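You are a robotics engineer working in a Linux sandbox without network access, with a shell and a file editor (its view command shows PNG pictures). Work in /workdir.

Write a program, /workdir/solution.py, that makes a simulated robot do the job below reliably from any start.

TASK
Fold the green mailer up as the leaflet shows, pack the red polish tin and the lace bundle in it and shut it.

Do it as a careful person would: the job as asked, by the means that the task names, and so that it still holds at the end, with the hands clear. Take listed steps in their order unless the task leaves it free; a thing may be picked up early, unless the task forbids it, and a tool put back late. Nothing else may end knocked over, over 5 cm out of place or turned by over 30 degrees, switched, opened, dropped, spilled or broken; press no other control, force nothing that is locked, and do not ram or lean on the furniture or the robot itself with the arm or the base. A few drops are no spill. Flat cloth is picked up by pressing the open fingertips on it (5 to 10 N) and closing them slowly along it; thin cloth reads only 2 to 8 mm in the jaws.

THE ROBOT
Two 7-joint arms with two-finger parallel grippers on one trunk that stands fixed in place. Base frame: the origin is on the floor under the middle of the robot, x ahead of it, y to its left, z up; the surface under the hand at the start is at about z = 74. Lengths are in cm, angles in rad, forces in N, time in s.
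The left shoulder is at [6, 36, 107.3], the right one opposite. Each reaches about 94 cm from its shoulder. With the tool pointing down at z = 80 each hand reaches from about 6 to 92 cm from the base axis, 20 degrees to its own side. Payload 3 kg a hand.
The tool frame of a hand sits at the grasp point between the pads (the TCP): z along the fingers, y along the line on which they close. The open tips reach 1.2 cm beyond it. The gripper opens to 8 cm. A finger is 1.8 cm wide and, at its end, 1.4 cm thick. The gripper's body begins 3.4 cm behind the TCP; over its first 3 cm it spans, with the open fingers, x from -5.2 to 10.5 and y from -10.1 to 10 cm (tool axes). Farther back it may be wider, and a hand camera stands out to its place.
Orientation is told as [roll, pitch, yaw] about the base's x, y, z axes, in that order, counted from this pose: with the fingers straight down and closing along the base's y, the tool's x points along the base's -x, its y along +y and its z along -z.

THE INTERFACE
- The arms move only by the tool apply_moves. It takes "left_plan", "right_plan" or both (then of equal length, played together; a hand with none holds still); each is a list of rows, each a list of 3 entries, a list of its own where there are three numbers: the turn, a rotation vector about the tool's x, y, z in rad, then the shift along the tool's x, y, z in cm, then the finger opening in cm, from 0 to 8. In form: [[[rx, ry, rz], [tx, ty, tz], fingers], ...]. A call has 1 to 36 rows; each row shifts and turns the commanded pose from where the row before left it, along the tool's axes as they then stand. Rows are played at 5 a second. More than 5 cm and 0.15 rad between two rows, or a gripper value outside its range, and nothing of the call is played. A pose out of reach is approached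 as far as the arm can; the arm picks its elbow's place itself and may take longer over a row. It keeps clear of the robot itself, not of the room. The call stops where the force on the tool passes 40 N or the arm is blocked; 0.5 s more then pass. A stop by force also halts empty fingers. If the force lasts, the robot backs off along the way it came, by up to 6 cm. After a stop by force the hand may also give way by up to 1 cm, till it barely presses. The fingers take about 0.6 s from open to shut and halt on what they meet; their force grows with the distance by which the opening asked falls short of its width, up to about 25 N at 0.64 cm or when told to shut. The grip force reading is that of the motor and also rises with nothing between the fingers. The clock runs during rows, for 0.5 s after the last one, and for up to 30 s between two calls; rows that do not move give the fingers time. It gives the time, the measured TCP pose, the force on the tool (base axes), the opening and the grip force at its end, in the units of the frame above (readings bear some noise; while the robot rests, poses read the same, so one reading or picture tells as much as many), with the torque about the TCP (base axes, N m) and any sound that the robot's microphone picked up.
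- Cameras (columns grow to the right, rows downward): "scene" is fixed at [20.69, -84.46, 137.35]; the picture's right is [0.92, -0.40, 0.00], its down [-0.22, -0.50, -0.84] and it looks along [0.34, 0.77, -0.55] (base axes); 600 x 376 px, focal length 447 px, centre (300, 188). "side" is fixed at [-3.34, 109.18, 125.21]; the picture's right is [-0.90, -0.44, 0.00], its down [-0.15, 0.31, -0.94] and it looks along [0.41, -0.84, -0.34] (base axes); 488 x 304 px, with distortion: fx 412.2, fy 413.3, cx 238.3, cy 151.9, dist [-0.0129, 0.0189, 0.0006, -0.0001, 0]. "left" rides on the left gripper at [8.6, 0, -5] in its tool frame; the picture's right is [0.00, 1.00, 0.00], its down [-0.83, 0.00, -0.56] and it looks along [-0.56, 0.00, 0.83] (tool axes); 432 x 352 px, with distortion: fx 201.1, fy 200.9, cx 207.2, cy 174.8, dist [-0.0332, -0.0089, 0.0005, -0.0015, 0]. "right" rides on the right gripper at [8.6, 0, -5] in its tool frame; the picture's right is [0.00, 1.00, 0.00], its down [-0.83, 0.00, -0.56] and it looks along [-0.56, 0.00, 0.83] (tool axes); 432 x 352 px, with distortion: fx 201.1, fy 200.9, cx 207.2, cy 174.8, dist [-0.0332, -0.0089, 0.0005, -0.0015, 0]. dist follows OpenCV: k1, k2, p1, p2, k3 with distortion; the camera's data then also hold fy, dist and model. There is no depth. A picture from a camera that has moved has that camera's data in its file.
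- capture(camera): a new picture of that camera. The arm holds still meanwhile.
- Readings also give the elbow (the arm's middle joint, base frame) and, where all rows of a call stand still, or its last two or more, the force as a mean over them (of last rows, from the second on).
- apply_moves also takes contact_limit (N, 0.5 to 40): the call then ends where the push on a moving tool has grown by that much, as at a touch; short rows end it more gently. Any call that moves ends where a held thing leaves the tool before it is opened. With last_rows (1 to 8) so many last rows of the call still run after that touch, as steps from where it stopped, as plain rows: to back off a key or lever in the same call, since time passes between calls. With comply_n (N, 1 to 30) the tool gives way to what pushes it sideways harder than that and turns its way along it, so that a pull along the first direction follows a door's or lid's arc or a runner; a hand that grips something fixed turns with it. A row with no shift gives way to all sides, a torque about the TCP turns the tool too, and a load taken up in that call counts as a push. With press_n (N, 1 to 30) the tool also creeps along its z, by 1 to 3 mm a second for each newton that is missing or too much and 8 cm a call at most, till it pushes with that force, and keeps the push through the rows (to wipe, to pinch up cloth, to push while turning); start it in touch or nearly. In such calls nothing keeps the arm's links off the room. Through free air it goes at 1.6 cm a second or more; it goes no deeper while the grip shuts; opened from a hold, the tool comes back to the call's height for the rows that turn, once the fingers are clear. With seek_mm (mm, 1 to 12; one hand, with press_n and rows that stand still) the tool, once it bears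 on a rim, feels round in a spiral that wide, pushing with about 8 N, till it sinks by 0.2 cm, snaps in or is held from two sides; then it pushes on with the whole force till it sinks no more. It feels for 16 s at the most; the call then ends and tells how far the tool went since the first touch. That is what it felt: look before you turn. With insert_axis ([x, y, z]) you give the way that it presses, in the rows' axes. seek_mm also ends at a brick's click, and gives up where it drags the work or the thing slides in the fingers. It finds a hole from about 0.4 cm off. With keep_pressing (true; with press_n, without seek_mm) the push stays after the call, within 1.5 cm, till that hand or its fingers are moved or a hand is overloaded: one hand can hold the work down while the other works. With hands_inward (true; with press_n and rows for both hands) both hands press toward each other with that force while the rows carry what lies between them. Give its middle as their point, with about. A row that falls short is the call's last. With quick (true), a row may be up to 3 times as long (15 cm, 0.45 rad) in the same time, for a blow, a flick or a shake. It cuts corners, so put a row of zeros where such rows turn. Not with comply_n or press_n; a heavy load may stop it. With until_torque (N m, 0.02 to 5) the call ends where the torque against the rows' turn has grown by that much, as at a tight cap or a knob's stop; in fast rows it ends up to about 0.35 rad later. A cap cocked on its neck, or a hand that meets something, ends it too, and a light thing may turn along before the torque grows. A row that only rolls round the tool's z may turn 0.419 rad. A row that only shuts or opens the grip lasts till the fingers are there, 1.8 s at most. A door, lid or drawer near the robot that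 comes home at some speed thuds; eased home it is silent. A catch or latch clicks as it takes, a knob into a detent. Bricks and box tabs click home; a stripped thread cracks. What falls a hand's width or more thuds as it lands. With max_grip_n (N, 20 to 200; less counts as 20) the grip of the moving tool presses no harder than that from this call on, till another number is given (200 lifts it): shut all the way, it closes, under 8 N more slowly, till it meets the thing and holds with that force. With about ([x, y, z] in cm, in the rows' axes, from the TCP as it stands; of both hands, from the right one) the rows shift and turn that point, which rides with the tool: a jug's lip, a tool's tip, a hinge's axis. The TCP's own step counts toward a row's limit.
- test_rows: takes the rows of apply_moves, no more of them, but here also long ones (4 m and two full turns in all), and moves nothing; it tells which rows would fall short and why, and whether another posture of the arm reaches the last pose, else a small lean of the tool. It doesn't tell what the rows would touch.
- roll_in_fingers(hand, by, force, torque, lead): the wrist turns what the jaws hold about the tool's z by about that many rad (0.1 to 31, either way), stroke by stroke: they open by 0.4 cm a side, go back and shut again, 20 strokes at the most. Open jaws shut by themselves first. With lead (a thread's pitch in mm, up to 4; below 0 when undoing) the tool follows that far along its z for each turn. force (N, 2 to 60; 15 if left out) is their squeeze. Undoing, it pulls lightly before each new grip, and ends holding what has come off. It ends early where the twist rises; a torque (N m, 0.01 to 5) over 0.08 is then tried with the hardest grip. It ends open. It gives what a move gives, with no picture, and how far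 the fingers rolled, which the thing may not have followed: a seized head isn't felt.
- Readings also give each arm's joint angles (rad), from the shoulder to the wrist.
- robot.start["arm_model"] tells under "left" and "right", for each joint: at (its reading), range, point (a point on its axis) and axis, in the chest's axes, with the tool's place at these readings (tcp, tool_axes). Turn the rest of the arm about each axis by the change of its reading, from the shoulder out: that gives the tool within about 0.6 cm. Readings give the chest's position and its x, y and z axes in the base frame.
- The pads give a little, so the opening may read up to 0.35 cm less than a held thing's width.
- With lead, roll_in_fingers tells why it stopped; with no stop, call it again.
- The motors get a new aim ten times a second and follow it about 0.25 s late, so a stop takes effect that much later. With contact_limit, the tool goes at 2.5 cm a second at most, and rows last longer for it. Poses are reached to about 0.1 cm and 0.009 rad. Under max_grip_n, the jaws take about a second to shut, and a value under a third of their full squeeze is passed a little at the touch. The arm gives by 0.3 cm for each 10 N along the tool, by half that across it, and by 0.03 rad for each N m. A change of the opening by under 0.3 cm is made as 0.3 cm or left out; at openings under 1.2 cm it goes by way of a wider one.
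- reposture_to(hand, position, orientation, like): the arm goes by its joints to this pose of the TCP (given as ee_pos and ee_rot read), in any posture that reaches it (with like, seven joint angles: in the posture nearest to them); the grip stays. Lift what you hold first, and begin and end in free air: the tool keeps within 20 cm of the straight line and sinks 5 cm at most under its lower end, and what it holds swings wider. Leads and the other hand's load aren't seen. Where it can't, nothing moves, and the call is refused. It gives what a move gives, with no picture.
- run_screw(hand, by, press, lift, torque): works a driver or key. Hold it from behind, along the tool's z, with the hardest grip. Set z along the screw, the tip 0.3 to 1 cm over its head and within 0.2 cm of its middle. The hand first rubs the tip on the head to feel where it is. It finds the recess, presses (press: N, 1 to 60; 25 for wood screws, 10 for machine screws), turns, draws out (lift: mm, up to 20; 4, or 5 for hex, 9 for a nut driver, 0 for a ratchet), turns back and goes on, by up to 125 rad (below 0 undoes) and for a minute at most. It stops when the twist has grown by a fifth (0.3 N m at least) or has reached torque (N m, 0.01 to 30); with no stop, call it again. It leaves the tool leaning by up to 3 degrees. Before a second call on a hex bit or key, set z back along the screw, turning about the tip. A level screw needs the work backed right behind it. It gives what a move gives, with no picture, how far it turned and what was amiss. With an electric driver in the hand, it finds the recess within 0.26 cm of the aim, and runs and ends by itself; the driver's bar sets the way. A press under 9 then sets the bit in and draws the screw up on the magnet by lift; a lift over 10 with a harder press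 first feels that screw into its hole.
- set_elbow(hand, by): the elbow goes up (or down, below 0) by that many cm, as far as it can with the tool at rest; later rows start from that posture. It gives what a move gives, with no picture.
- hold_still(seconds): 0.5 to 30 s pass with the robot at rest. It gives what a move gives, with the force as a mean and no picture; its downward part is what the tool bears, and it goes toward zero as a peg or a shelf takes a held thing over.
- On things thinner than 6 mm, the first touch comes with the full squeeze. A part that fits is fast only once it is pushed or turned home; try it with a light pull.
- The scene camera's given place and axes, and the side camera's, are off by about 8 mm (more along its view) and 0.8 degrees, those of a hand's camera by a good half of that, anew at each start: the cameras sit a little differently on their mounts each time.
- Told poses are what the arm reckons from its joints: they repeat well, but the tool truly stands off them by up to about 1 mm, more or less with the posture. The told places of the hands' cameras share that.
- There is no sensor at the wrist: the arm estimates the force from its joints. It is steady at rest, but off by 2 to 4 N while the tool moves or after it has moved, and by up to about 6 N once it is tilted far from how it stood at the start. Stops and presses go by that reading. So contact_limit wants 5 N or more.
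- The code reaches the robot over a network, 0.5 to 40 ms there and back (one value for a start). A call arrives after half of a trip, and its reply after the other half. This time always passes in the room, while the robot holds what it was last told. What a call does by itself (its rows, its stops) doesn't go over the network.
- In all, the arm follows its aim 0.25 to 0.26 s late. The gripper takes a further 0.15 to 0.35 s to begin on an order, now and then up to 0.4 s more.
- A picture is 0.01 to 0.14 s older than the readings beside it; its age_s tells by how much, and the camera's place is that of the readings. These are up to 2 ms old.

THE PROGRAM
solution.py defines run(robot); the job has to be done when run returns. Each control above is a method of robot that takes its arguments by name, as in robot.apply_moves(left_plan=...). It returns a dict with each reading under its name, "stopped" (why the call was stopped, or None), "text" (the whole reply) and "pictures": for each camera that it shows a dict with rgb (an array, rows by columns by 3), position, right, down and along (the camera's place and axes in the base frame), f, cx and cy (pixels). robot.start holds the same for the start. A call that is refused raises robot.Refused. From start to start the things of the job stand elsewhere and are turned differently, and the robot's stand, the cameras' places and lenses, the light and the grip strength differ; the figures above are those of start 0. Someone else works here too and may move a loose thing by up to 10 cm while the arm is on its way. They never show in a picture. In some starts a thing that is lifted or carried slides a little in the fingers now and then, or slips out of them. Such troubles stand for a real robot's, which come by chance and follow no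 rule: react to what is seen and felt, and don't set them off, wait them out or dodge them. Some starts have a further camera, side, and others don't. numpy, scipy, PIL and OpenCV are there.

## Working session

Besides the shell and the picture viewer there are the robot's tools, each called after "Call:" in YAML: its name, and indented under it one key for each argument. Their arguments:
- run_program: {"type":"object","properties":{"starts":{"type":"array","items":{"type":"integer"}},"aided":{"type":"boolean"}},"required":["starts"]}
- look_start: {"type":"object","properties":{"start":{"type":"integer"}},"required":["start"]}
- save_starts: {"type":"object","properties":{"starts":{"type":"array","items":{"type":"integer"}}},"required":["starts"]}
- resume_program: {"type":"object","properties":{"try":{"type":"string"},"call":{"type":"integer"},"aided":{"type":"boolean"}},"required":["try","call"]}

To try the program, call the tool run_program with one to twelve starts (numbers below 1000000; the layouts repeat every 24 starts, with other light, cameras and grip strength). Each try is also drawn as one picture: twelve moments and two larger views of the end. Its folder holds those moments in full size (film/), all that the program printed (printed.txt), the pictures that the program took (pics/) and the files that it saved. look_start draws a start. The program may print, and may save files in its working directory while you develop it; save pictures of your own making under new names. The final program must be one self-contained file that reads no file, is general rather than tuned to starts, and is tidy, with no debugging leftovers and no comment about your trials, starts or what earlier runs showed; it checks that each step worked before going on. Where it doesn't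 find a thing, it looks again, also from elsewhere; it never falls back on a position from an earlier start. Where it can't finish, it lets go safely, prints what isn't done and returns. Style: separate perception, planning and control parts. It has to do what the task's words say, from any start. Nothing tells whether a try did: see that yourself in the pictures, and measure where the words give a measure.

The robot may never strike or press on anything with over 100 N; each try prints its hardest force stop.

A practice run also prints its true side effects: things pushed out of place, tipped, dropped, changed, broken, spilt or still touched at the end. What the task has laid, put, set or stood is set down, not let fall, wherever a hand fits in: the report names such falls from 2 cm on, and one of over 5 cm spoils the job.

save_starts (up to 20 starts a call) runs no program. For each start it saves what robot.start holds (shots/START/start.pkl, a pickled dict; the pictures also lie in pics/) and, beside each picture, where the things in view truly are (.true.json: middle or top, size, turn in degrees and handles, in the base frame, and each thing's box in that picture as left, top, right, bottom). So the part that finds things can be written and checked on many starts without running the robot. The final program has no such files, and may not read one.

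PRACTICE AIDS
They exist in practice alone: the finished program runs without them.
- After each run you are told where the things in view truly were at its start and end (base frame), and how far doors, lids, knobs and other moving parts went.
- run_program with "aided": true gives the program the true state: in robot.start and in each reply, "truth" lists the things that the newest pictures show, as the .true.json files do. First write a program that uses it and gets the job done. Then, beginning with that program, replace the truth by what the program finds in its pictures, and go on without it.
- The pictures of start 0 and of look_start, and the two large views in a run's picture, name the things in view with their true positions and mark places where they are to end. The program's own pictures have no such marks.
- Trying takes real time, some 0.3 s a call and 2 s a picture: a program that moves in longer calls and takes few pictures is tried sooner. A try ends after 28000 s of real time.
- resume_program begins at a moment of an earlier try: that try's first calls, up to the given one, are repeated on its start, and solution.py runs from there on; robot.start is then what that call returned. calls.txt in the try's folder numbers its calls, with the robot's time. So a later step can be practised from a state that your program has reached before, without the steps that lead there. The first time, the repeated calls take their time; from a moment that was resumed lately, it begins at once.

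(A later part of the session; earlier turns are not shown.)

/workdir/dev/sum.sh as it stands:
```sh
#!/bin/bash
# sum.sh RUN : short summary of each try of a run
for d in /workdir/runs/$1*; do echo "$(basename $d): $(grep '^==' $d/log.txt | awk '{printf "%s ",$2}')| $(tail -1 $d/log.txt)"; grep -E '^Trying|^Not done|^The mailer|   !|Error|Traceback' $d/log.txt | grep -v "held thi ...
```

Call:
run_program:
  starts: [25,26,27,4,29,30,32,34,35,36,40,45]
  aided: true

```text
start 25: the program ran to its end; ended at 361 s after 211 calls; force stops 1, the hardest at 40 N; side effects: none; picture: runs/089_start25/film.png
truly, at the start (base frame, cm): green mailer middle [36.1, 15.2, 74.1], turned -101.0 degrees; red polish tin middle [46.0, 44.6, 75.0], turned 148.0 degrees; green mailer inside top [36.5, 15.2, 74.3], turned -101.0 degrees; lace bundle middle [31.0, -27.7, 74.8], turned -114.0 degrees; leaflet middle [75.2, -22.0, 87.3], turned -86.0 degrees; green mailer right lid wing middle [51.2, 1.2, 74.1], turned to 0.0 degrees (shut 90.0, open 0.0); green mailer right back ear middle [42.4, 1.8, 74.1], turned to 0.0 degrees (shut 90.0, open 0.0); green mailer left inner wall middle [39.8, 34.8, 74.1], turned to 0.0 degrees (shut 90.0, open 0.0); green mailer tuck flap middle [61.4, 10.5, 74.1], turned to -0.0 degrees (shut 90.0, open 0.0); green mailer left wall top middle [39.1, 31.4, 74.1], turned to 0.0 degrees (shut 90.0, open 0.0); green mailer lid middle [53.2, 12.0, 74.1], turned to -0.0 degrees (shut 90.0, open 0.0); green mailer left back ear middle [46.8, 25.4, 74.1], turned to 0.0 degrees (shut 90.0, open 0.0); green mailer right inner wall middle [32.4, -4.3, 74.1], turned to 0.0 degrees (shut 90.0, open 0.0); green mailer left lid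 wing middle [55.3, 22.8, 74.1], turned to 0.0 degrees (shut 90.0, open 0.0); green mailer right wall top middle [33.1, -1.0, 74.1], turned to 0.0 degrees (shut 90.0, open 0.0); green mailer left outer wall middle [38.5, 28.0, 74.1], turned to -0.0 degrees (shut 90.0, open 0.0)
truly, at the end (base frame, cm): green mailer middle [42.0, 7.0, 74.2], turned -58.0 degrees; red polish tin middle [45.9, 53.8, 75.0], turned 148.0 degrees; green mailer inside top [42.3, 7.2, 74.3], turned -58.0 degrees; lace bundle middle [31.0, -27.7, 74.8], turned -114.0 degrees; green mailer left lid wing middle [40.6, 19.2, 86.0], turned to 0.7 degrees (shut 90.0, open 0.0); green mailer tuck flap middle [46.2, 9.6, 94.2], turned to 1.0 degrees (shut 90.0, open 0.0); green mailer left back ear middle [41.6, 20.5, 77.2], turned to -30.6 degrees (shut 90.0, open 0.0); green mailer lid middle [46.5, 9.9, 85.9], turned to 1.5 degrees (shut 90.0, open 0.0); green mailer left inner wall middle [31.4, 23.9, 74.3], turned to 0.3 degrees (shut 90.0, open 0.0); green mailer left wall top middle [33.2, 21.0, 74.2], turned to 0.4 degrees (shut 90.0, open 0.0); green mailer left outer wall middle [35.1, 18.0, 74.2], turned to 0.7 degrees (shut 90.0, open 0.0); leaflet middle [75.2, -22.0, 87.3], turned -86.0 degrees
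truly, parts that move: green mailer right lid wing turns from 90 (shut) to 0 (open) degrees: 0 at the start, 0 to 0 on the way, 0 at the end; green mailer right back ear turns from 90 (shut) to 0 (open) degrees: 0 at the start, -58.6 to 0.3 on the way, -30.7 at the end; green mailer left inner wall turns from 90 (shut) to 0 (open) degrees: 0 at the start, -0.1 to 0.3 on the way, 0.3 at the end; green mailer tuck flap turns from 90 (shut) to 0 (open) degrees: -0 at the start, -0 to 3.9 on the way, 1 at the end; green mailer left wall top turns from 90 (shut) to 0 (open) degrees: 0 at the start, -0.1 to 0.4 on the way, 0.4 at the end; green mailer lid turns from 90 (shut) to 0 (open) degrees: -0 at the start, -0.1 to 10.5 on the way, 1.5 at the end; green mailer left back ear turns from 90 (shut) to 0 (open) degrees: 0 at the start, -58.6 to 1 on the way, -30.6 at the end; green mailer right inner wall turns from 90 (shut) to 0 (open) degrees: 0 at the start, 0 to 44.8 on the way, 7.7 at the end

start 26: the program ran to its end; ended at 990 s after 567 calls; force stops 0; side effects: none; picture: runs/089_start26/film.png
truly, at the start (base frame, cm): green mailer middle [37.9, -9.0, 74.1], turned -70.0 degrees; red polish tin middle [40.4, 20.0, 75.0], turned -69.0 degrees; green mailer inside top [38.3, -8.9, 74.3], turned -70.0 degrees; lace bundle middle [43.0, -40.2, 74.8], turned -10.0 degrees; green mailer left lid wing middle [50.6, 7.3, 74.1], turned to 0.0 degrees (shut 90.0, open 0.0); green mailer left back ear middle [42.0, 5.2, 74.1], turned to 0.0 degrees (shut 90.0, open 0.0); green mailer right inner wall middle [44.7, -27.8, 74.1], turned to 0.0 degrees (shut 90.0, open 0.0); green mailer lid middle [54.3, -3.1, 74.1], turned to -0.0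 degrees (shut 90.0, open 0.0); green mailer back wall middle [46.2, -6.0, 74.1], turned to -0.0 degrees (shut 90.0, open 0.0); green mailer right wall top middle [43.5, -24.5, 74.1], turned to 0.0 degrees (shut 90.0, open 0.0); green mailer right outer wall middle [42.3, -21.3, 74.1], turned to -0.0 degrees (shut 90.0, open 0.0); green mailer right front ear middle [33.8, -23.3, 74.1], turned to -0.0 degrees (shut 90.0, open 0.0); green mailer tuck flap middle [62.1, -0.3, 74.1], turned to -0.0 degrees (shut 90.0, open 0.0); green mailer left outer wall middle [33.5, 3.2, 74.1], turned to -0.0 degrees (shut 90.0, open 0.0); green mailer left wall top middle [32.3, 6.5, 74.1], turned to 0.0 degrees (shut 90.0, open 0.0); green mailer left inner wall middle [31.1, 9.7, 74.1], turned to 0.0 degrees (shut 90.0, open 0.0)
truly, at the end (base frame, cm): green mailer middle [49.8, 17.1, 74.1], turned -106.0 degrees; red polish tin middle [48.8, 20.7, 75.3], turned -37.0 degrees; green mailer inside top [50.2, 17.0, 74.3], turned -106.0 degrees; lace bundle middle [49.3, 14.2, 75.1], turned -167.0 degrees; green mailer left wall top middle [52.4, 26.3, 80.5], turned to 86.8 degrees (shut 90.0, open 0.0); green mailer left front ear middle [49.3, 27.1, 77.2], turned to 89.5 degrees (shut 90.0, open 0.0); green mailer left lid wing middle [52.2, 25.3, 77.9], turned to 92.7 degrees (shut 90.0, open 0.0); green mailer left outer wall middle [52.4, 26.6, 77.3], turned to 89.6 degrees (shut 90.0, open 0.0); green mailer left inner wall middle [52.3, 25.9, 77.4], turned to 92.6 degrees (shut 90.0, open 0.0); green mailer left back ear middle [55.3, 25.4, 77.1], turned to 89.5 degrees (shut 90.0, open 0.0); green mailer lid middle [49.8, 17.1, 80.2], turned to 91.5 degrees (shut 90.0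, open 0.0); leaflet middle [72.3, -36.6, 87.3], turned -109.0 degrees; green mailer front wall middle [44.3, 18.6, 77.3], turned to 89.3 degrees (shut 90.0, open 0.0); green mailer tuck flap middle [44.6, 18.5, 77.2], turned to 88.1 degrees (shut 90.0, open 0.0); green mailer back wall middle [55.2, 15.6, 77.3], turned to 90.9 degrees (shut 90.0, open 0.0); green mailer right wall top middle [47.2, 7.9, 80.5], turned to 85.2 degrees (shut 90.0, open 0.0)
truly, parts that move: green mailer left lid wing turns from 90 (shut) to 0 (open) degrees: 0 at the start, 0 to 172 on the way, 92.7 at the end; green mailer left back ear turns from 90 (shut) to 0 (open) degrees: 0 at the start, -64.5 to 152.1 on the way, 89.5 at the end; green mailer right inner wall turns from 90 (shut) to 0 (open) degrees: 0 at the start, 0 to 132.7 on the way, 94.1 at the end; green mailer lid turns from 90 (shut) to 0 (open) degrees: -0 at the start, -0.9 to 91.5 on the way, 91.5 at the end; green mailer back wall turns from 90 (shut) to 0 (open) degrees: -0 at the start, -0.4 to 159.6 on the way, 90.9 at the end; green mailer right wall top turns from 90 (shut) to 0 (open) degrees: 0 at the start, -0.5 to 88.8 on the way, 85.2 at the end; green mailer right outer wall turns from 90 (shut) to 0 (open) degrees: -0 at the start, -0.3 to 90.5 on the way, 89.6 at the end; green mailer right front ear turns from 90 (shut) to 0 (open) degrees: -0 at the start, -1.6 to 162.1 on the way, 89.5 at the end

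start 27: the program ran to its end; ended at 1011 s after 580 calls; force stops 3, the hardest at 40 N; side effects: none; picture: runs/089_start27/film.png
truly, at the start (base frame, cm): green mailer middle [48.9, 0.7, 74.1], turned -105.0 degrees; red polish tin middle [37.0, 31.4, 75.0], turned 75.0 degrees; green mailer inside top [49.3, 0.6, 74.3], turned -105.0 degrees; lace bundle middle [39.7, -38.5, 74.8], turned 166.0 degrees; leaflet middle [76.3, -37.6, 87.3], turned -89.0 degrees; green mailer left inner wall middle [54.2, 19.9, 74.1], turned to 0.0 degrees (shut 90.0, open 0.0); green mailer right lid wing middle [62.9, -14.5, 74.1], turned to 0.0 degrees (shut 90.0, open 0.0); green mailer left wall top middle [53.3, 16.6, 74.1], turned to 0.0 degrees (shut 90.0, open 0.0); green mailer left back ear middle [60.4, 10.0, 74.1], turned to 0.0 degrees (shut 90.0, open 0.0); green mailer right back ear middle [54.1, -13.1, 74.1], turned to 0.0 degrees (shut 90.0, open 0.0); green mailer left outer wall middle [52.4, 13.2, 74.1], turned to -0.0 degrees (shut 90.0, open 0.0); green mailer left lid wing middle [68.7, 6.7, 74.1], turned to 0.0 degrees (shut 90.0, open 0.0); green mailer right inner wall middle [43.7, -18.5, 74.1], turned to 0.0 degrees (shut 90.0, open 0.0); green mailer right wall top middle [44.6, -15.2, 74.1], turned to 0.0 degrees (shut 90.0, open 0.0); green mailer right outer wall middle [45.5, -11.8, 74.1], turned to -0.0 degrees (shut 90.0, open 0.0); green mailer left front ear middle [43.7, 14.6, 74.1], turned to -0.0 degrees (shut 90.0, open 0.0)
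truly, at the end (base frame, cm): green mailer middle [49.8, 16.9, 74.1], turned -107.0 degrees; red polish tin middle [49.5, 20.7, 75.3], turned 59.0 degrees; green mailer inside top [50.2, 16.8, 74.3], turned -107.0 degrees; lace bundle middle [49.2, 14.1, 75.1], turned 13.0 degrees; green mailer left wall top middle [52.6, 26.0, 80.5], turned to 87.0 degrees (shut 90.0, open 0.0); green mailer left front ear middle [49.5, 26.9, 77.2], turned to 89.5 degrees (shut 90.0, open 0.0); green mailer left lid wing middle [52.4, 25.2, 77.9], turned to 90.9 degrees (shut 90.0, open 0.0); green mailer left outer wall middle [52.7, 26.3, 77.3], turned to 89.6 degrees (shut 90.0, open 0.0); green mailer left inner wall middle [52.5, 25.7, 77.4], turned to 92.4 degrees (shut 90.0, open 0.0); green mailer left back ear middle [55.5, 25.1, 77.1], turned to 89.5 degrees (shut 90.0, open 0.0); green mailer lid middle [49.8, 16.9, 80.2], turned to 91.5 degrees (shut 90.0, open 0.0); green mailer front wall middle [44.3, 18.6, 77.3], turned to 89.3 degrees (shut 90.0, open 0.0); green mailer tuck flap middle [44.6, 18.5, 77.2], turned to 88.1 degrees (shut 90.0, open 0.0); leaflet middle [76.3, -37.6, 87.3], turned -89.0 degrees; green mailer back wall middle [55.1, 15.3, 77.3], turned to 90.9 degrees (shut 90.0, open 0.0)
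truly, parts that move: green mailer left inner wall turns from 90 (shut) to 0 (open) degrees: 0 at the start, -0.3 to 127 on the way, 92.4 at the end; green mailer right lid wing turns from 90 (shut) to 0 (open) degrees: 0 at the start, 0 to 172 on the way, 91.8 at the end; green mailer left wall top turns from 90 (shut) to 0 (open) degrees: 0 at the start, -0.5 to 90 on the way, 87 at the end; green mailer left back ear turns from 90 (shut) to 0 (open) degrees: 0 at the start, -64.2 to 153.1 on the way, 89.5 at the end; green mailer right back ear turns from 90 (shut) to 0 (open) degrees: 0 at the start, -64.2 to 162.3 on the way, 89.5 at the end; green mailer left outer wall turns from 90 (shut) to 0 (open) degrees: -0 at the start, -2.4 to 90.5 on the way, 89.6 at the end; green mailer left lid wing turns from 90 (shut) to 0 (open) degrees: 0 at the start, 0 to 172 on the way, 90.9 at the end; green mailer right inner wall turns from 90 (shut) to 0 (open) degrees: 0 at the start, 0 to 132.5 on the way, 92.1 at the end

start 4: the program ran to its end; ended at 988 s after 570 calls; force stops 1, the hardest at 40 N; side effects: none; picture: runs/089_start4/film.png
truly, at the start (base frame, cm): green mailer middle [58.8, 7.1, 74.1], turned -69.0 degrees; red polish tin middle [69.5, 38.4, 75.0], turned 158.0 degrees; green mailer inside top [59.1, 7.3, 74.3], turned -69.0 degrees; lace bundle middle [57.2, -29.5, 74.8], turned -106.0 degrees; green mailer right inner wall middle [65.7, -11.5, 74.1], turned to 0.0 degrees (shut 90.0, open 0.0); green mailer right wall top middle [64.5, -8.3, 74.1], turned to 0.0 degrees (shut 90.0, open 0.0); green mailer right front ear middle [54.9, -7.1, 74.1], turned to -0.0 degrees (shut 90.0, open 0.0); green mailer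 right outer wall middle [63.3, -5.0, 74.1], turned to -0.0 degrees (shut 90.0, open 0.0); green mailer right back ear middle [71.1, -1.1, 74.1], turned to 0.0 degrees (shut 90.0, open 0.0); leaflet middle [93.4, -29.8, 87.3], turned -100.0 degrees; green mailer front wall middle [50.5, 4.1, 74.1], turned to 0.0 degrees (shut 90.0, open 0.0); green mailer right lid wing middle [79.0, 2.9, 74.1], turned to 0.0 degrees (shut 90.0, open 0.0); green mailer back wall middle [67.0, 10.2, 74.1], turned to -0.0 degrees (shut 90.0, open 0.0)
truly, at the end (base frame, cm): green mailer middle [55.9, 7.8, 74.1], turned -86.0 degrees; red polish tin middle [54.4, 10.9, 75.3], turned 162.0 degrees; green mailer inside top [56.3, 7.8, 74.3], turned -86.0 degrees; lace bundle middle [56.3, 4.7, 75.1], turned -147.0 degrees; green mailer left wall top middle [55.3, 17.3, 80.5], turned to 88.3 degrees (shut 90.0, open 0.0); green mailer left front ear middle [52.1, 17.0, 77.2], turned to 89.5 degrees (shut 90.0, open 0.0); green mailer left outer wall middle [55.3, 17.6, 77.3], turned to 89.6 degrees (shut 90.0, open 0.0); green mailer left lid wing middle [55.4, 16.3, 77.9], turned to 92.6 degrees (shut 90.0, open 0.0); green mailer left inner wall middle [55.3, 16.9, 77.4], turned to 91.0 degrees (shut 90.0, open 0.0); green mailer left back ear middle [58.4, 17.4, 77.1], turned to 89.5 degrees (shut 90.0, open 0.0)
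truly, parts that move: green mailer right inner wall turns from 90 (shut) to 0 (open) degrees: 0 at the start, 0 to 131.8 on the way, 93.5 at the end; green mailer right wall top turns from 90 (shut) to 0 (open) degrees: 0 at the start, -0.8 to 89.5 on the way, 85.8 at the end; green mailer right front ear turns from 90 (shut) to 0 (open) degrees: -0 at the start, -2.1 to 166.1 on the way, 89.5 at the end; green mailer right outer wall turns from 90 (shut) to 0 (open) degrees: -0 at the start, -3.6 to 90.5 on the way, 89.6 at the end; green mailer right back ear turns from 90 (shut) to 0 (open) degrees: 0 at the start, -61.1 to 161.7 on the way, 89.5 at the end; green mailer front wall turns from 90 (shut) to 0 (open) degrees: 0 at the start, 0 to 90.1 on the way, 89.2 at the end; green mailer right lid wing turns from 90 (shut) to 0 (open) degrees: 0 at the start, 0 to 172 on the way, 91.5 at the end; green mailer back wall turns from 90 (shut) to 0 (open) degrees: -0 at the start, -0.4 to 158.6 on the way, 91.1 at the end

start 29: the program ran to its end; ended at 1044 s after 607 calls; force stops 0; side effects: none; picture: runs/089_start29/film.png
truly, at the start (base frame, cm): green mailer middle [41.1, -2.9, 74.1], turned -116.0 degrees; red polish tin middle [60.8, 14.4, 75.0], turned -146.0 degrees; green mailer inside top [41.5, -3.0, 74.3], turned -116.0 degrees; lace bundle middle [43.9, -31.8, 74.8], turned 168.0 degrees; green mailer left inner wall middle [49.9, 15.0, 74.1], turned to 0.0 degrees (shut 90.0, open 0.0); green mailer left wall top middle [48.4, 11.9, 74.1], turned to 0.0 degrees (shut 90.0, open 0.0); green mailer left outer wall middle [46.9, 8.8, 74.1], turned to -0.0 degrees (shut 90.0, open 0.0); green mailer left back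 ear middle [54.2, 4.1, 74.1], turned to 0.0 degrees (shut 90.0, open 0.0); green mailer left front ear middle [38.6, 11.7, 74.1], turned to -0.0 degrees (shut 90.0, open 0.0); green mailer right lid wing middle [51.9, -20.5, 74.1], turned to 0.0 degrees (shut 90.0, open 0.0); green mailer left lid wing middle [61.7, -0.7, 74.1], turned to 0.0 degrees (shut 90.0, open 0.0); leaflet middle [84.5, -31.3, 87.3], turned -88.0 degrees; green mailer right back ear middle [43.6, -17.4, 74.1], turned to 0.0 degrees (shut 90.0, open 0.0); green mailer back wall middle [49.0, -6.7, 74.1], turned to -0.0 degrees (shut 90.0, open 0.0); green mailer tuck flap middle [64.2, -14.2, 74.1], turned to -0.0 degrees (shut 90.0, open 0.0); green mailer front wall middle [33.3, 1.0, 74.1], turned to 0.0 degrees (shut 90.0, open 0.0)
truly, at the end (base frame, cm): green mailer middle [49.7, 11.2, 74.1], turned -98.0 degrees; red polish tin middle [48.8, 14.9, 75.3], turned 161.0 degrees; green mailer inside top [50.1, 11.1, 74.3], turned -98.0 degrees; lace bundle middle [49.6, 8.2, 75.1], turned -158.0 degrees; green mailer left wall top middle [51.1, 20.6, 80.5], turned to 87.8 degrees (shut 90.0, open 0.0); green mailer left front ear middle [47.9, 21.1, 77.2], turned to 89.5 degrees (shut 90.0, open 0.0); green mailer left outer wall middle [51.1, 20.9, 77.3], turned to 89.6 degrees (shut 90.0, open 0.0); green mailer left lid wing middle [51.0, 19.7, 77.9], turned to 92.4 degrees (shut 90.0, open 0.0); green mailer left inner wall middle [51.0, 20.2, 77.4], turned to 91.5 degrees (shut 90.0, open 0.0); green mailer left back ear middle [54.1, 20.2, 77.1], turned to 89.5 degrees (shut 90.0, open 0.0); green mailer lid middle [49.7, 11.2, 80.2], turned to 91.2 degrees (shut 90.0, open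 0.0); green mailer front wall middle [44.1, 12.0, 77.3], turned to 89.2 degrees (shut 90.0, open 0.0); green mailer tuck flap middle [44.4, 12.0, 77.2], turned to 88.4 degrees (shut 90.0, open 0.0)
truly, parts that move: green mailer left inner wall turns from 90 (shut) to 0 (open) degrees: 0 at the start, 0 to 124 on the way, 91.5 at the end; green mailer left wall top turns from 90 (shut) to 0 (open) degrees: 0 at the start, 0 to 90.4 on the way, 87.8 at the end; green mailer left outer wall turns from 90 (shut) to 0 (open) degrees: -0 at the start, -0 to 90.4 on the way, 89.6 at the end; green mailer left back ear turns from 90 (shut) to 0 (open) degrees: 0 at the start, -54.8 to 151.4 on the way, 89.5 at the end; green mailer left front ear turns from 90 (shut) to 0 (open) degrees: -0 at the start, -1.8 to 159.8 on the way, 89.5 at the end; green mailer right lid wing turns from 90 (shut) to 0 (open) degrees: 0 at the start, 0 to 172 on the way, 91.7 at the end; green mailer left lid wing turns from 90 (shut) to 0 (open) degrees: 0 at the start, 0 to 172 on the way, 92.4 at the end; green mailer right back ear turns from 90 (shut) to 0 (open) degrees: 0 at the start, -54.8 to 164.5 on the way, 89.5 at the end

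start 30: the program ran to its end; ended at 973 s after 559 calls; force stops 0; side effects: none; picture: runs/089_start30/film.png
truly, at the start (base frame, cm): green mailer middle [60.2, 6.4, 74.1], turned -107.0 degrees; red polish tin middle [39.2, 31.8, 75.0], turned 134.0 degrees; green mailer inside top [60.6, 6.3, 74.3], turned -107.0 degrees; lace bundle middle [63.4, -25.0, 74.8], turned -164.0 degrees; green mailer right inner wall middle [54.5, -12.6, 74.1], turned to 0.0 degrees (shut 90.0, open 0.0); green mailer right wall top middle [55.5, -9.3, 74.1], turned to 0.0 degrees (shut 90.0, open 0.0); green mailer left front ear middle [55.4, 20.4, 74.1], turned to -0.0 degrees (shut 90.0, open 0.0); green mailer right back ear middle [65.1, -7.5, 74.1], turned to 0.0 degrees (shut 90.0, open 0.0); green mailer right outer wall middle [56.5, -6.0, 74.1], turned to -0.0 degrees (shut 90.0, open 0.0); green mailer right lid wing middle [73.8, -9.1, 74.1], turned to 0.0 degrees (shut 90.0, open 0.0); green mailer front wall middle [51.8, 9.0, 74.1], turned to 0.0 degrees (shut 90.0, open 0.0); green mailer left wall top middle [65.0, 22.2, 74.1], turned to 0.0 degrees (shut 90.0, open 0.0); green mailer left outer wall middle [64.0, 18.9, 74.1], turned to -0.0 degrees (shut 90.0, open 0.0); green mailer left inner wall middle [65.9, 25.5, 74.1], turned to 0.0 degrees (shut 90.0, open 0.0); green mailer right front ear middle [48.5, -2.6, 74.1], turned to -0.0 degrees (shut 90.0, open 0.0); leaflet middle [84.1, -40.1, 87.3], turned -96.0 degrees
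truly, at the end (base frame, cm): green mailer middle [49.7, 11.0, 74.1], turned -92.0 degrees; red polish tin middle [48.2, 14.6, 75.3], turned 134.0 degrees; green mailer inside top [50.1, 11.0, 74.3], turned -92.0 degrees; lace bundle middle [49.9, 8.0, 75.1], turned -152.0 degrees; green mailer left wall top middle [49.9, 20.5, 80.5], turned to 87.7 degrees (shut 90.0, open 0.0); green mailer left outer wall middle [49.9, 20.9, 77.3], turned to 89.6 degrees (shut 90.0, open 0.0); green mailer left front ear middle [46.8, 20.6, 77.2], turned to 89.5 degrees (shut 90.0, open 0.0); green mailer left lid wing middle [50.0, 19.6, 77.9], turned to 92.6 degrees (shut 90.0, open 0.0); green mailer left inner wall middle [49.9, 20.1, 77.4], turned to 91.7 degrees (shut 90.0, open 0.0); green mailer left back ear middle [53.0, 20.4, 77.1], turned to 89.5 degrees (shut 90.0, open 0.0); green mailer lid middle [49.7, 11.0, 80.2], turned to 91.2 degrees (shut 90.0, open 0.0); green mailer front wall middle [44.0, 11.2, 77.3], turned to 89.2 degrees (shut 90.0, open 0.0); green mailer tuck flap middle [44.3, 11.2, 77.2], turned to 88.4 degrees (shut 90.0, open 0.0)
truly, parts that move: green mailer right inner wall turns from 90 (shut) to 0 (open) degrees: 0 at the start, 0 to 133.7 on the way, 92.8 at the end; green mailer right wall top turns from 90 (shut) to 0 (open) degrees: 0 at the start, -0.1 to 90 on the way, 86.5 at the end; green mailer left front ear turns from 90 (shut) to 0 (open) degrees: -0 at the start, -0 to 162.7 on the way, 89.5 at the end; green mailer right back ear turns from 90 (shut) to 0 (open) degrees: 0 at the start, -60 to 161.2 on the way, 89.5 at the end; green mailer right outer wall turns from 90 (shut) to 0 (open) degrees: -0 at the start, -4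 to 90.5 on the way, 89.6 at the end; green mailer right lid wing turns from 90 (shut) to 0 (open) degrees: 0 at the start, 0 to 172 on the way, 91.4 at the end; green mailer front wall turns from 90 (shut) to 0 (open) degrees: 0 at the start, 0 to 90.2 on the way, 89.2 at the end; green mailer left wall top turns from 90 (shut) to 0 (open) degrees: 0 at the start, -0.2 to 90.3 on the way, 87.7 at the end

start 32: the program ran to its end; ended at 1020 s after 577 calls; force stops 0; side effects: none; picture: runs/089_start32/film.png
truly, at the start (base frame, cm): green mailer middle [36.2, 13.1, 74.1], turned -89.0 degrees; red polish tin middle [54.9, 34.0, 75.0], turned -155.0 degrees; green mailer inside top [36.6, 13.1, 74.3], turned -89.0 degrees; lace bundle middle [46.4, -27.3, 74.8], turned -149.0 degrees; leaflet middle [72.3, -35.2, 87.3], turned -88.0 degrees; green mailer left wall top middle [35.9, 29.6, 74.1], turned to 0.0 degrees (shut 90.0, open 0.0); green mailer left back ear middle [44.7, 25.2, 74.1], turned to 0.0 degrees (shut 90.0, open 0.0); green mailer left inner wall middle [35.9, 33.0, 74.1], turned to 0.0 degrees (shut 90.0, open 0.0); green mailer left outer wall middle [36.0, 26.1, 74.1], turned to -0.0 degrees (shut 90.0, open 0.0); green mailer left lid wing middle [53.5, 24.4, 74.1], turned to 0.0 degrees (shut 90.0, open 0.0); green mailer left front ear middle [27.3, 24.9, 74.1], turned to -0.0 degrees (shut 90.0, open 0.0); green mailer back wall middle [45.0, 13.2, 74.1], turned to -0.0 degrees (shut 90.0, open 0.0); green mailer right lid wing middle [53.9, 2.4, 74.1], turned to 0.0 degrees (shut 90.0, open 0.0); green mailer lid middle [53.6, 13.4, 74.1], turned to -0.0 degrees (shut 90.0, open 0.0); green mailer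 front wall middle [27.4, 13.0, 74.1], turned to 0.0 degrees (shut 90.0, open 0.0); green mailer right back ear middle [45.1, 1.2, 74.1], turned to 0.0 degrees (shut 90.0, open 0.0)
truly, at the end (base frame, cm): green mailer middle [52.3, 29.2, 74.1], turned -92.0 degrees; red polish tin middle [51.0, 33.1, 75.3], turned -155.0 degrees; green mailer inside top [52.7, 29.2, 74.3], turned -92.0 degrees; lace bundle middle [52.5, 25.9, 75.1], turned -152.0 degrees; green mailer left wall top middle [52.7, 38.7, 80.5], turned to 87.3 degrees (shut 90.0, open 0.0); green mailer lid middle [52.3, 29.2, 80.2], turned to 91.3 degrees (shut 90.0, open 0.0); green mailer left lid wing middle [52.7, 37.7, 77.9], turned to 94.1 degrees (shut 90.0, open 0.0); green mailer left front ear middle [49.5, 38.8, 77.2], turned to 89.5 degrees (shut 90.0, open 0.0); green mailer left outer wall middle [52.7, 39.0, 77.3], turned to 89.6 degrees (shut 90.0, open 0.0); green mailer left inner wall middle [52.7, 38.3, 77.4], turned to 92.0 degrees (shut 90.0, open 0.0); green mailer left back ear middle [55.8, 38.6, 77.1], turned to 89.5 degrees (shut 90.0, open 0.0); green mailer front wall middle [46.6, 29.4, 77.3], turned to 89.3 degrees (shut 90.0, open 0.0); green mailer tuck flap middle [46.9, 29.4, 77.2], turned to 88.3 degrees (shut 90.0, open 0.0); green mailer back wall middle [57.9, 29.0, 77.3], turned to 91.1 degrees (shut 90.0, open 0.0); green mailer right wall top middle [51.9, 19.7, 80.5], turned to 85.6 degrees (shut 90.0, open 0.0); green mailer right lid wing middle [52.1, 20.6, 77.9], turned to 92.0 degrees (shut 90.0, open 0.0)
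truly, parts that move: green mailer left wall top turns from 90 (shut) to 0 (open) degrees: 0 at the start, -0.4 to 90.2 on the way, 87.3 at the end; green mailer left back ear turns from 90 (shut) to 0 (open) degrees: 0 at the start, -60 to 150.2 on the way, 89.5 at the end; green mailer left inner wall turns from 90 (shut) to 0 (open) degrees: 0 at the start, -0.3 to 128 on the way, 92 at the end; green mailer left outer wall turns from 90 (shut) to 0 (open) degrees: -0 at the start, -2.3 to 90.5 on the way, 89.6 at the end; green mailer left lid wing turns from 90 (shut) to 0 (open) degrees: 0 at the start, 0 to 172 on the way, 94.1 at the end; green mailer left front ear turns from 90 (shut) to 0 (open) degrees: -0 at the start, -0 to 162.3 on the way, 89.5 at the end; green mailer back wall turns from 90 (shut) to 0 (open) degrees: -0 at the start, -0.3 to 158.4 on the way, 91.1 at the end; green mailer right lid wing turns from 90 (shut) to 0 (open) degrees: 0 at the start, 0 to 172 on the way, 92 at the end

start 34: the program ran to its end; ended at 1002 s after 581 calls; force stops 0; side effects: none; picture: runs/089_start34/film.png
truly, at the start (base frame, cm): green mailer middle [41.2, -2.3, 74.1], turned -83.0 degrees; red polish tin middle [48.1, 31.0, 75.0], turned -94.0 degrees; green mailer inside top [41.6, -2.3, 74.3], turned -83.0 degrees; lace bundle middle [47.3, -33.5, 74.8], turned 84.0 degrees; green mailer left back ear middle [48.2, 10.6, 74.1], turned to 0.0 degrees (shut 90.0, open 0.0); green mailer left lid wing middle [57.1, 10.8, 74.1], turned to 0.0 degrees (shut 90.0, open 0.0); green mailer left wall top middle [39.1, 14.0, 74.1], turned to 0.0 degrees (shut 90.0, open 0.0); green mailer left inner wall middle [38.7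, 17.4, 74.1], turned to 0.0 degrees (shut 90.0, open 0.0); green mailer left outer wall middle [39.5, 10.6, 74.1], turned to -0.0 degrees (shut 90.0, open 0.0); leaflet middle [69.7, -42.1, 87.3], turned -92.0 degrees; green mailer back wall middle [49.9, -1.2, 74.1], turned to -0.0 degrees (shut 90.0, open 0.0); green mailer lid middle [58.5, -0.2, 74.1], turned to -0.0 degrees (shut 90.0, open 0.0); green mailer left front ear middle [31.1, 8.5, 74.1], turned to -0.0 degrees (shut 90.0, open 0.0); green mailer tuck flap middle [66.7, 0.9, 74.1], turned to -0.0 degrees (shut 90.0, open 0.0); green mailer right lid wing middle [59.9, -11.1, 74.1], turned to 0.0 degrees (shut 90.0, open 0.0); green mailer front wall middle [32.4, -3.4, 74.1], turned to 0.0 degrees (shut 90.0, open 0.0)
truly, at the end (base frame, cm): green mailer middle [49.5, 20.2, 74.1], turned -104.0 degrees; red polish tin middle [49.2, 23.9, 75.3], turned -108.0 degrees; green mailer inside top [49.8, 20.1, 74.3], turned -104.0 degrees; lace bundle middle [48.7, 17.3, 75.1], turned 10.0 degrees; green mailer left wall top middle [51.8, 29.4, 80.5], turned to 87.3 degrees (shut 90.0, open 0.0); green mailer left front ear middle [48.7, 30.2, 77.2], turned to 89.5 degrees (shut 90.0, open 0.0); green mailer left lid wing middle [51.7, 28.6, 77.9], turned to 91.2 degrees (shut 90.0, open 0.0); green mailer left outer wall middle [51.9, 29.8, 77.3], turned to 89.6 degrees (shut 90.0, open 0.0); green mailer left inner wall middle [51.7, 29.1, 77.4], turned to 92.0 degrees (shut 90.0, open 0.0); green mailer left back ear middle [54.8, 28.7, 77.1], turned to 89.5 degrees (shut 90.0, open 0.0); green mailer lid middle [49.5, 20.2, 80.2], turned to 91.2 degrees (shut 90.0, open 0.0); leaflet middle [69.7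, -42.1, 87.3], turned -92.0 degrees; green mailer front wall middle [43.9, 21.6, 77.3], turned to 89.2 degrees (shut 90.0, open 0.0); green mailer tuck flap middle [44.2, 21.5, 77.2], turned to 88.4 degrees (shut 90.0, open 0.0); green mailer back wall middle [54.9, 18.8, 77.3], turned to 91.2 degrees (shut 90.0, open 0.0); green mailer right wall top middle [47.1, 11.0, 80.5], turned to 85.9 degrees (shut 90.0, open 0.0)
truly, parts that move: green mailer left back ear turns from 90 (shut) to 0 (open) degrees: 0 at the start, -65.8 to 149.7 on the way, 89.5 at the end; green mailer left lid wing turns from 90 (shut) to 0 (open) degrees: 0 at the start, 0 to 172 on the way, 91.2 at the end; green mailer left wall top turns from 90 (shut) to 0 (open) degrees: 0 at the start, 0 to 90.2 on the way, 87.3 at the end; green mailer left inner wall turns from 90 (shut) to 0 (open) degrees: 0 at the start, 0 to 125 on the way, 92 at the end; green mailer left outer wall turns from 90 (shut) to 0 (open) degrees: -0 at the start, -1.4 to 90.5 on the way, 89.6 at the end; green mailer back wall turns from 90 (shut) to 0 (open) degrees: -0 at the start, -0.4 to 160.1 on the way, 91.2 at the end; green mailer lid turns from 90 (shut) to 0 (open) degrees: -0 at the start, -0.5 to 91.2 on the way, 91.2 at the end; green mailer left front ear turns from 90 (shut) to 0 (open) degrees: -0 at the start, -0 to 163.1 on the way, 89.5 at the end

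start 35: the program ran to its end; ended at 313 s after 146 calls; force stops 0; side effects: none; picture: runs/089_start35/film.png
truly, at the start (base frame, cm): green mailer middle [62.7, 10.0, 74.1], turned 175.0 degrees; red polish tin middle [46.9, 38.6, 75.0], turned -107.0 degrees; green mailer inside top [62.7, 9.6, 74.3], turned 175.0 degrees; lace bundle middle [63.5, -34.2, 74.8], turned 172.0 degrees; green mailer tuck flap middle [60.5, -15.7, 74.1], turned to -0.0 degrees (shut 90.0, open 0.0); green mailer right front ear middle [51.5, 19.6, 74.1], turned to -0.0 degrees (shut 90.0, open 0.0); green mailer right lid wing middle [50.2, -6.5, 74.1], turned to 0.0 degrees (shut 90.0, open 0.0); green mailer lid middle [61.2, -7.4, 74.1], turned to -0.0 degrees (shut 90.0, open 0.0); green mailer right inner wall middle [42.9, 11.7, 74.1], turned to 0.0 degrees (shut 90.0, open 0.0); green mailer right wall top middle [46.3, 11.4, 74.1], turned to 0.0 degrees (shut 90.0, open 0.0); green mailer right outer wall middle [49.8, 11.1, 74.1], turned to -0.0 degrees (shut 90.0, open 0.0); green mailer front wall middle [63.5, 18.7, 74.1], turned to 0.0 degrees (shut 90.0, open 0.0); green mailer right back ear middle [50.0, 2.4, 74.1], turned to 0.0 degrees (shut 90.0, open 0.0); green mailer left lid wing middle [72.2, -8.4, 74.1], turned to 0.0 degrees (shut 90.0, open 0.0); green mailer back wall middle [61.9, 1.2, 74.1], turned to -0.0 degrees (shut 90.0, open 0.0); leaflet middle [86.5, -22.2, 87.3], turned -96.0 degrees
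truly, at the end (base frame, cm): green mailer middle [62.9, 9.9, 74.2], turned 175.0 degrees; red polish tin middle [45.8, 47.9, 75.0], turned -107.0 degrees; green mailer inside top [62.9, 9.5, 74.3], turned 175.0 degrees; lace bundle middle [63.5, -34.2, 74.8], turned 172.0 degrees; green mailer right front ear middle [51.7, 19.6, 74.2], turned to 0.0 degrees (shut 90.0, open 0.0)
truly, parts that move: green mailer tuck flap turns from 90 (shut) to 0 (open) degrees: -0 at the start, -0 to -0 on the way, 0 at the end; green mailer right front ear turns from 90 (shut) to 0 (open) degrees: -0 at the start, -0 to -0 on the way, 0 at the end; green mailer right lid wing turns from 90 (shut) to 0 (open) degrees: 0 at the start, 0 to 0 on the way, 0 at the end; green mailer lid turns from 90 (shut) to 0 (open) degrees: -0 at the start, -0 to -0 on the way, 0 at the end; green mailer right inner wall turns from 90 (shut) to 0 (open) degrees: 0 at the start, 0 to 0 on the way, 0 at the end; green mailer right wall top turns from 90 (shut) to 0 (open) degrees: 0 at the start, -0.1 to 0 on the way, -0.1 at the end; green mailer right outer wall turns from 90 (shut) to 0 (open) degrees: -0 at the start, -0 to -0 on the way, 0 at the end; green mailer front wall turns from 90 (shut) to 0 (open) degrees: 0 at the start, 0 to 0 on the way, 0 at the end

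start 36: the program ran to its end; ended at 1090 s after 630 calls; force stops 0; side effects: none; picture: runs/089_start36/film.png
truly, at the start (base frame, cm): green mailer middle [40.9, -5.8, 74.1], turned -123.0 degrees; red polish tin middle [49.5, 28.5, 75.0], turned -140.0 degrees; green mailer inside top [41.3, -6.0, 74.3], turned -123.0 degrees; lace bundle middle [40.7, -33.5, 74.8], turned 159.0 degrees; green mailer left inner wall middle [51.8, 10.9, 74.1], turned to 0.0 degrees (shut 90.0, open 0.0); green mailer left wall top middle [49.9, 8.0, 74.1], turned to 0.0 degrees (shut 90.0, open 0.0); green mailer right lid wing middle [49.6, -24.6, 74.1], turned to 0.0 degrees (shut 90.0, open 0.0); green mailer right back ear middle [41.7, -20.6, 74.1], turned to 0.0 degrees (shut 90.0, open 0.0); green mailer left outer wall middle [48.0, 5.1, 74.1], turned to -0.0 degrees (shut 90.0, open 0.0); green mailer left back ear middle [54.7, -0.5, 74.1], turned to 0.0 degrees (shut 90.0, open 0.0); green mailer lid middle [55.6, -15.3, 74.1], turned to -0.0 degrees (shut 90.0, open 0.0); green mailer left lid wing middle [61.6, -6.1, 74.1], turned to 0.0 degrees (shut 90.0, open 0.0); green mailer tuck flap middle [62.5, -19.8, 74.1], turned to -0.0 degrees (shut 90.0, open 0.0); green mailer right wall top middle [32.0, -19.7, 74.1], turned to 0.0 degrees (shut 90.0, open 0.0); green mailer left front ear middle [40.2, 8.9, 74.1], turned to -0.0 degrees (shut 90.0, open 0.0); green mailer right inner wall middle [30.1, -22.5, 74.1], turned to 0.0 degrees (shut 90.0, open 0.0)
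truly, at the end (base frame, cm): green mailer middle [52.8, 17.4, 74.1], turned -93.0 degrees; red polish tin middle [51.5, 20.7, 75.3], turned 172.0 degrees; green mailer inside top [53.2, 17.3, 74.3], turned -93.0 degrees; lace bundle middle [52.9, 14.6, 75.1], turned 27.0 degrees; green mailer left wall top middle [53.3, 26.9, 80.5], turned to 86.9 degrees (shut 90.0, open 0.0); green mailer left front ear middle [50.1, 27.0, 77.2], turned to 89.5 degrees (shut 90.0, open 0.0); green mailer left outer wall middle [53.3, 27.2, 77.3], turned to 89.6 degrees (shut 90.0, open 0.0); green mailer left lid wing middle [53.3, 25.9, 77.9], turned to 94.1 degrees (shut 90.0, open 0.0); green mailer left inner wall middle [53.3, 26.5, 77.4], turned to 92.4 degrees (shut 90.0, open 0.0); green mailer left back ear middle [56.4, 26.7, 77.1], turned to 89.5 degrees (shut 90.0, open 0.0); green mailer lid middle [52.8, 17.4, 80.2], turned to 91.3 degrees (shut 90.0, open 0.0); green mailer front wall middle [47.1, 17.6, 77.3], turned to 89.3 degrees (shut 90.0, open 0.0); green mailer tuck flap middle [47.4, 17.6, 77.2], turned to 88.3 degrees (shut 90.0, open 0.0); green mailer back wall middle [58.4, 17.1, 77.3], turned to 91.1 degrees (shut 90.0, open 0.0)
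truly, parts that move: green mailer left inner wall turns from 90 (shut) to 0 (open) degrees: 0 at the start, 0 to 123.7 on the way, 92.4 at the end; green mailer left wall top turns from 90 (shut) to 0 (open) degrees: 0 at the start, 0 to 89.6 on the way, 86.9 at the end; green mailer right lid wing turns from 90 (shut) to 0 (open) degrees: 0 at the start, 0 to 172 on the way, 92 at the end; green mailer right back ear turns from 90 (shut) to 0 (open) degrees: 0 at the start, -56.3 to 159.1 on the way, 89.5 at the end; green mailer left outer wall turns from 90 (shut) to 0 (open) degrees: -0 at the start, -2.7 to 90.5 on the way, 89.6 at the end; green mailer left back ear turns from 90 (shut) to 0 (open) degrees: 0 at the start, -56.3 to 148.9 on the way, 89.5 at the end; green mailer lid turns from 90 (shut) to 0 (open) degrees: -0 at the start, -0.7 to 91.5 on the way, 91.3 at the end; green mailer left lid wing turns from 90 (shut) to 0 (open) degrees: 0 at the start, 0 to 172 on the way, 94.1 at the end

start 40: the program ran to its end; ended at 1022 s after 576 calls; force stops 0; side effects: none; picture: runs/089_start40/film.png
truly, at the start (base frame, cm): green mailer middle [44.8, 4.0, 74.1], turned -105.0 degrees; red polish tin middle [38.6, 31.1, 75.0], turned -117.0 degrees; green mailer inside top [45.2, 3.9, 74.3], turned -105.0 degrees; lace bundle middle [30.0, -27.6, 74.8], turned -136.0 degrees; leaflet middle [65.7, -38.3, 87.3], turned -72.0 degrees; green mailer right lid wing middle [58.9, -11.1, 74.1], turned to 0.0 degrees (shut 90.0, open 0.0); green mailer right back ear middle [50.1, -9.8, 74.1], turned to 0.0 degrees (shut 90.0, open 0.0); green mailer left inner wall middle [49.9, 23.3, 74.1], turned to 0.0 degrees (shut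 90.0, open 0.0); green mailer right inner wall middle [39.7, -15.2, 74.1], turned to 0.0 degrees (shut 90.0, open 0.0); green mailer left wall top middle [49.0, 20.0, 74.1], turned to 0.0 degrees (shut 90.0, open 0.0); green mailer right wall top middle [40.6, -11.9, 74.1], turned to 0.0 degrees (shut 90.0, open 0.0); green mailer right outer wall middle [41.4, -8.5, 74.1], turned to -0.0 degrees (shut 90.0, open 0.0); green mailer lid middle [61.7, -0.5, 74.1], turned to -0.0 degrees (shut 90.0, open 0.0); green mailer tuck flap middle [69.6, -2.6, 74.1], turned to -0.0 degrees (shut 90.0, open 0.0); green mailer left outer wall middle [48.1, 16.6, 74.1], turned to -0.0 degrees (shut 90.0, open 0.0); green mailer left back ear middle [56.3, 13.4, 74.1], turned to 0.0 degrees (shut 90.0, open 0.0)
truly, at the end (base frame, cm): green mailer middle [52.0, 29.0, 74.1], turned -92.0 degrees; red polish tin middle [50.6, 32.6, 75.3], turned -117.0 degrees; green mailer inside top [52.4, 29.0, 74.3], turned -92.0 degrees; lace bundle middle [52.1, 26.2, 75.1], turned -154.0 degrees; green mailer left wall top middle [52.4, 38.5, 80.5], turned to 86.8 degrees (shut 90.0, open 0.0); green mailer left lid wing middle [52.4, 37.6, 77.9], turned to 92.2 degrees (shut 90.0, open 0.0); green mailer lid middle [52.1, 29.0, 80.2], turned to 91.3 degrees (shut 90.0, open 0.0); green mailer left front ear middle [49.2, 38.6, 77.2], turned to 89.5 degrees (shut 90.0, open 0.0); green mailer left outer wall middle [52.4, 38.9, 77.3], turned to 89.6 degrees (shut 90.0, open 0.0); green mailer left inner wall middle [52.4, 38.2, 77.4], turned to 92.5 degrees (shut 90.0, open 0.0); green mailer left back ear middle [55.4, 38.4, 77.1], turned to 89.5 degrees (shut 90.0, open 0.0); green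 mailer front wall middle [46.3, 29.2, 77.3], turned to 89.3 degrees (shut 90.0, open 0.0); green mailer tuck flap middle [46.6, 29.2, 77.2], turned to 88.3 degrees (shut 90.0, open 0.0); leaflet middle [65.7, -38.3, 87.3], turned -72.0 degrees; green mailer back wall middle [57.6, 28.8, 77.3], turned to 91.1 degrees (shut 90.0, open 0.0); green mailer right wall top middle [51.7, 19.5, 80.5], turned to 86.4 degrees (shut 90.0, open 0.0)
truly, parts that move: green mailer right lid wing turns from 90 (shut) to 0 (open) degrees: 0 at the start, 0 to 172 on the way, 92.2 at the end; green mailer right back ear turns from 90 (shut) to 0 (open) degrees: 0 at the start, -54.3 to 160 on the way, 89.5 at the end; green mailer left inner wall turns from 90 (shut) to 0 (open) degrees: 0 at the start, 0 to 124 on the way, 92.5 at the end; green mailer right inner wall turns from 90 (shut) to 0 (open) degrees: 0 at the start, 0 to 133.6 on the way, 92.9 at the end; green mailer left wall top turns from 90 (shut) to 0 (open) degrees: 0 at the start, 0 to 90.2 on the way, 86.8 at the end; green mailer right wall top turns from 90 (shut) to 0 (open) degrees: 0 at the start, -0.3 to 90 on the way, 86.4 at the end; green mailer right outer wall turns from 90 (shut) to 0 (open) degrees: -0 at the start, -0.6 to 90.5 on the way, 89.6 at the end; green mailer lid turns from 90 (shut) to 0 (open) degrees: -0 at the start, -0.3 to 91.3 on the way, 91.3 at the end

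start 45: the program ran to its end; ended at 1143 s after 639 calls; force stops 1, the hardest at 40 N; side effects: none; picture: runs/089_start45/film.png
truly, at the start (base frame, cm): green mailer middle [55.3, 9.7, 74.1], turned 63.0 degrees; red polish tin middle [62.4, 41.3, 75.0], turned -95.0 degrees; green mailer inside top [54.9, 9.9, 74.3], turned 63.0 degrees; lace bundle middle [36.3, -34.9, 74.8], turned 18.0 degrees; green mailer left inner wall middle [46.2, -8.0, 74.1], turned to 0.0 degrees (shut 90.0, open 0.0); green mailer left wall top middle [47.8, -4.9, 74.1], turned to 0.0 degrees (shut 90.0, open 0.0); green mailer left front ear middle [57.6, -4.9, 74.1], turned to -0.0 degrees (shut 90.0, open 0.0); green mailer left outer wall middle [49.4, -1.8, 74.1], turned to -0.0 degrees (shut 90.0, open 0.0); green mailer left back ear middle [42.1, 3.0, 74.1], turned to 0.0 degrees (shut 90.0, open 0.0); green mailer front wall middle [63.1, 5.8, 74.1], turned to 0.0 degrees (shut 90.0, open 0.0); green mailer right back ear middle [53.0, 24.4, 74.1], turned to 0.0 degrees (shut 90.0, open 0.0); green mailer right lid wing middle [44.8, 27.5, 74.1], turned to 0.0 degrees (shut 90.0, open 0.0); green mailer right wall top middle [62.8, 24.4, 74.1], turned to 0.0 degrees (shut 90.0, open 0.0); green mailer right outer wall middle [61.2, 21.3, 74.1], turned to -0.0 degrees (shut 90.0, open 0.0); green mailer right inner wall middle [64.4, 27.5, 74.1], turned to 0.0 degrees (shut 90.0, open 0.0); leaflet middle [74.1, -35.2, 87.3], turned -81.0 degrees
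truly, at the end (base frame, cm): green mailer middle [52.9, 28.8, 74.1], turned -92.0 degrees; red polish tin middle [51.2, 32.2, 75.3], turned -98.0 degrees; green mailer inside top [53.3, 28.8, 74.3], turned -92.0 degrees; lace bundle middle [53.1, 25.7, 75.1], turned -153.0 degrees; green mailer left wall top middle [53.3, 38.3, 80.5], turned to 87.4 degrees (shut 90.0, open 0.0); green mailer left front ear middle [50.1, 38.4, 77.2], turned to 89.5 degrees (shut 90.0, open 0.0); green mailer left lid wing middle [53.3, 37.4, 77.9], turned to 92.7 degrees (shut 90.0, open 0.0); green mailer lid middle [52.9, 28.8, 80.2], turned to 91.3 degrees (shut 90.0, open 0.0); green mailer left outer wall middle [53.3, 38.6, 77.3], turned to 89.6 degrees (shut 90.0, open 0.0); green mailer left inner wall middle [53.3, 37.9, 77.4], turned to 92.0 degrees (shut 90.0, open 0.0); green mailer left back ear middle [56.4, 38.2, 77.1], turned to 89.5 degrees (shut 90.0, open 0.0); green mailer front wall middle [47.2, 29.0, 77.3], turned to 89.2 degrees (shut 90.0, open 0.0); green mailer tuck flap middle [47.5, 29.0, 77.2], turned to 88.3 degrees (shut 90.0, open 0.0); green mailer back wall middle [58.4, 28.6, 77.3], turned to 91.2 degrees (shut 90.0, open 0.0); green mailer right wall top middle [52.5, 19.3, 80.5], turned to 86.6 degrees (shut 90.0, open 0.0); green mailer right lid wing middle [52.6, 20.2, 77.9], turned to 91.9 degrees (shut 90.0, open 0.0)
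truly, parts that move: green mailer left inner wall turns from 90 (shut) to 0 (open) degrees: 0 at the start, -0.1 to 123.6 on the way, 92 at the end; green mailer left wall top turns from 90 (shut) to 0 (open) degrees: 0 at the start, -0.1 to 90.3 on the way, 87.4 at the end; green mailer left front ear turns from 90 (shut) to 0 (open) degrees: -0 at the start, -0 to 165.8 on the way, 89.5 at the end; green mailer left outer wall turns from 90 (shut) to 0 (open) degrees: -0 at the start, -1.8 to 90.5 on the way, 89.6 at the end; green mailer left back ear turns from 90 (shut) to 0 (open) degrees: 0 at the start, -55.2 to 149.2 on the way, 89.5 at the end; green mailer front wall turns from 90 (shut) to 0 (open) degrees: 0 at the start, 0 to 90 on the way, 89.2 at the end; green mailer right back ear turns from 90 (shut) to 0 (open) degrees: 0 at the start, -55.2 to 163 on the way, 89.5 at the end; green mailer right lid wing turns from 90 (shut) to 0 (open) degrees: 0 at the start, 0 to 172 on the way, 91.9 at the end
```

```bash
cd /workdir && cp -r src bak/src_e
dev/sum.sh 089
```

```text
089_start25: 0 51 129 149 188 195 202 | end 211 t361 peak2
       ! 103  4 (left hand):  at 40 N 
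    Trying to fold the left ears in: the mailer cannot be brought past the leaflet.
    Trying to fold the left ears in: the mailer cannot be brought past the leaflet.
    Trying to fold the left ears in: the mailer cannot be brought past the leaflet.
    Not done: fold the left ears in, lock the left wall, fold the right ears in, lock the right wall, pack the lace bundle, pack the t
089_start26: 0 50 149 168 207 248 303 346 391 431 475 503 516 543 | end 567 t990 peak19
       ! 518 right hand out of reach, approached as far as the arm can
    The mailer is folded, packed and shut.
089_start27: 0 50 133 153 193 234 312 355 402 451 487 517 530 557 | end 580 t1010 peak16
       ! 102  5 (left hand):  at 40 N 
       ! 105  4 (left hand):  at 40 N 
       ! 108  4 (left hand):  at 40 N 
       ! 532 right hand out of reach, approached as far as the arm can
    The mailer is folded, packed and shut.
089_start29: 0 50 181 200 239 280 346 389 437 477 516 546 559 583 | end 607 t1044 peak19
    The mailer is folded, packed and shut.
089_start30: 0 55 155 175 215 256 311 354 389 428 467 497 510 536 | end 559 t973 peak18
    The mailer is folded, packed and shut.
089_start32: 0 50 153 173 212 253 311 354 406 445 484 512 525 553 | end 577 t1020 peak18
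       ! 93  8 (left hand): the force on the tool changed by as much as was asked; the commanded pose now li
       ! 129 left hand out of reach, approached as far as the arm can
    The mailer is folded, packed and shut.
089_start34: 0 50 148 169 211 252 319 362 409 450 489 521 534 558 | end 581 t1002 peak15
    The mailer is folded, packed and shut.
089_start35: 0 52 116 131 | end 146 t313 peak3
    Trying to break the back crease: the right hand does not hold the right inner wall.
       ! 128 right hand out of reach, approached as far as the arm can
    Trying to break the back crease: the right hand was stopped: right hand out of reach, approached as far as the arm can.
       ! 141 right hand out of reach, approached as far as the arm can
    Trying to break the back crease: the right hand was stopped: right hand out of reach, approached as far as the arm can.
    Not done: break the back crease, raise the front wall, raise the back wall, fold the left ears in, lock the left wall, fold the ri
089_start36: 0 51 190 209 247 286 340 383 417 457 485 538 566 581 607 | end 630 t1090 peak18
       ! 130 left hand out of reach, approached as far as the arm can
       ! 132 left hand out of reach, approached as far as the arm can
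       ! 138 left hand out of reach, approached as far as the arm can
       ! 140 left hand out of reach, approached as far as the arm can
       ! 142 left hand out of reach, approached as far as the arm can
    Trying to pack the tin: the tin slipped out of the fingers.
    The mailer is folded, packed and shut.
089_start4: 0 56 139 159 200 241 299 342 403 442 481 506 519 545 | end 570 t988 peak19
       ! 111  4 (left hand):  at 40 N 
    The mailer is folded, packed and shut.
089_start40: 0 49 145 167 206 247 315 356 408 449 485 509 522 552 | end 576 t1022 peak20
    The mailer is folded, packed and shut.
089_start45: 0 51 106 195 215 254 295 364 407 456 497 546 574 587 615 | end 639 t1143 peak18
    Trying to break the back crease: the left hand does not hold the right inner wall.
       ! 134  15 (right hand):  at 40 N 
       ! 147 left hand out of reach, approached as far as the arm can
    The mailer is folded, packed and shut.
```

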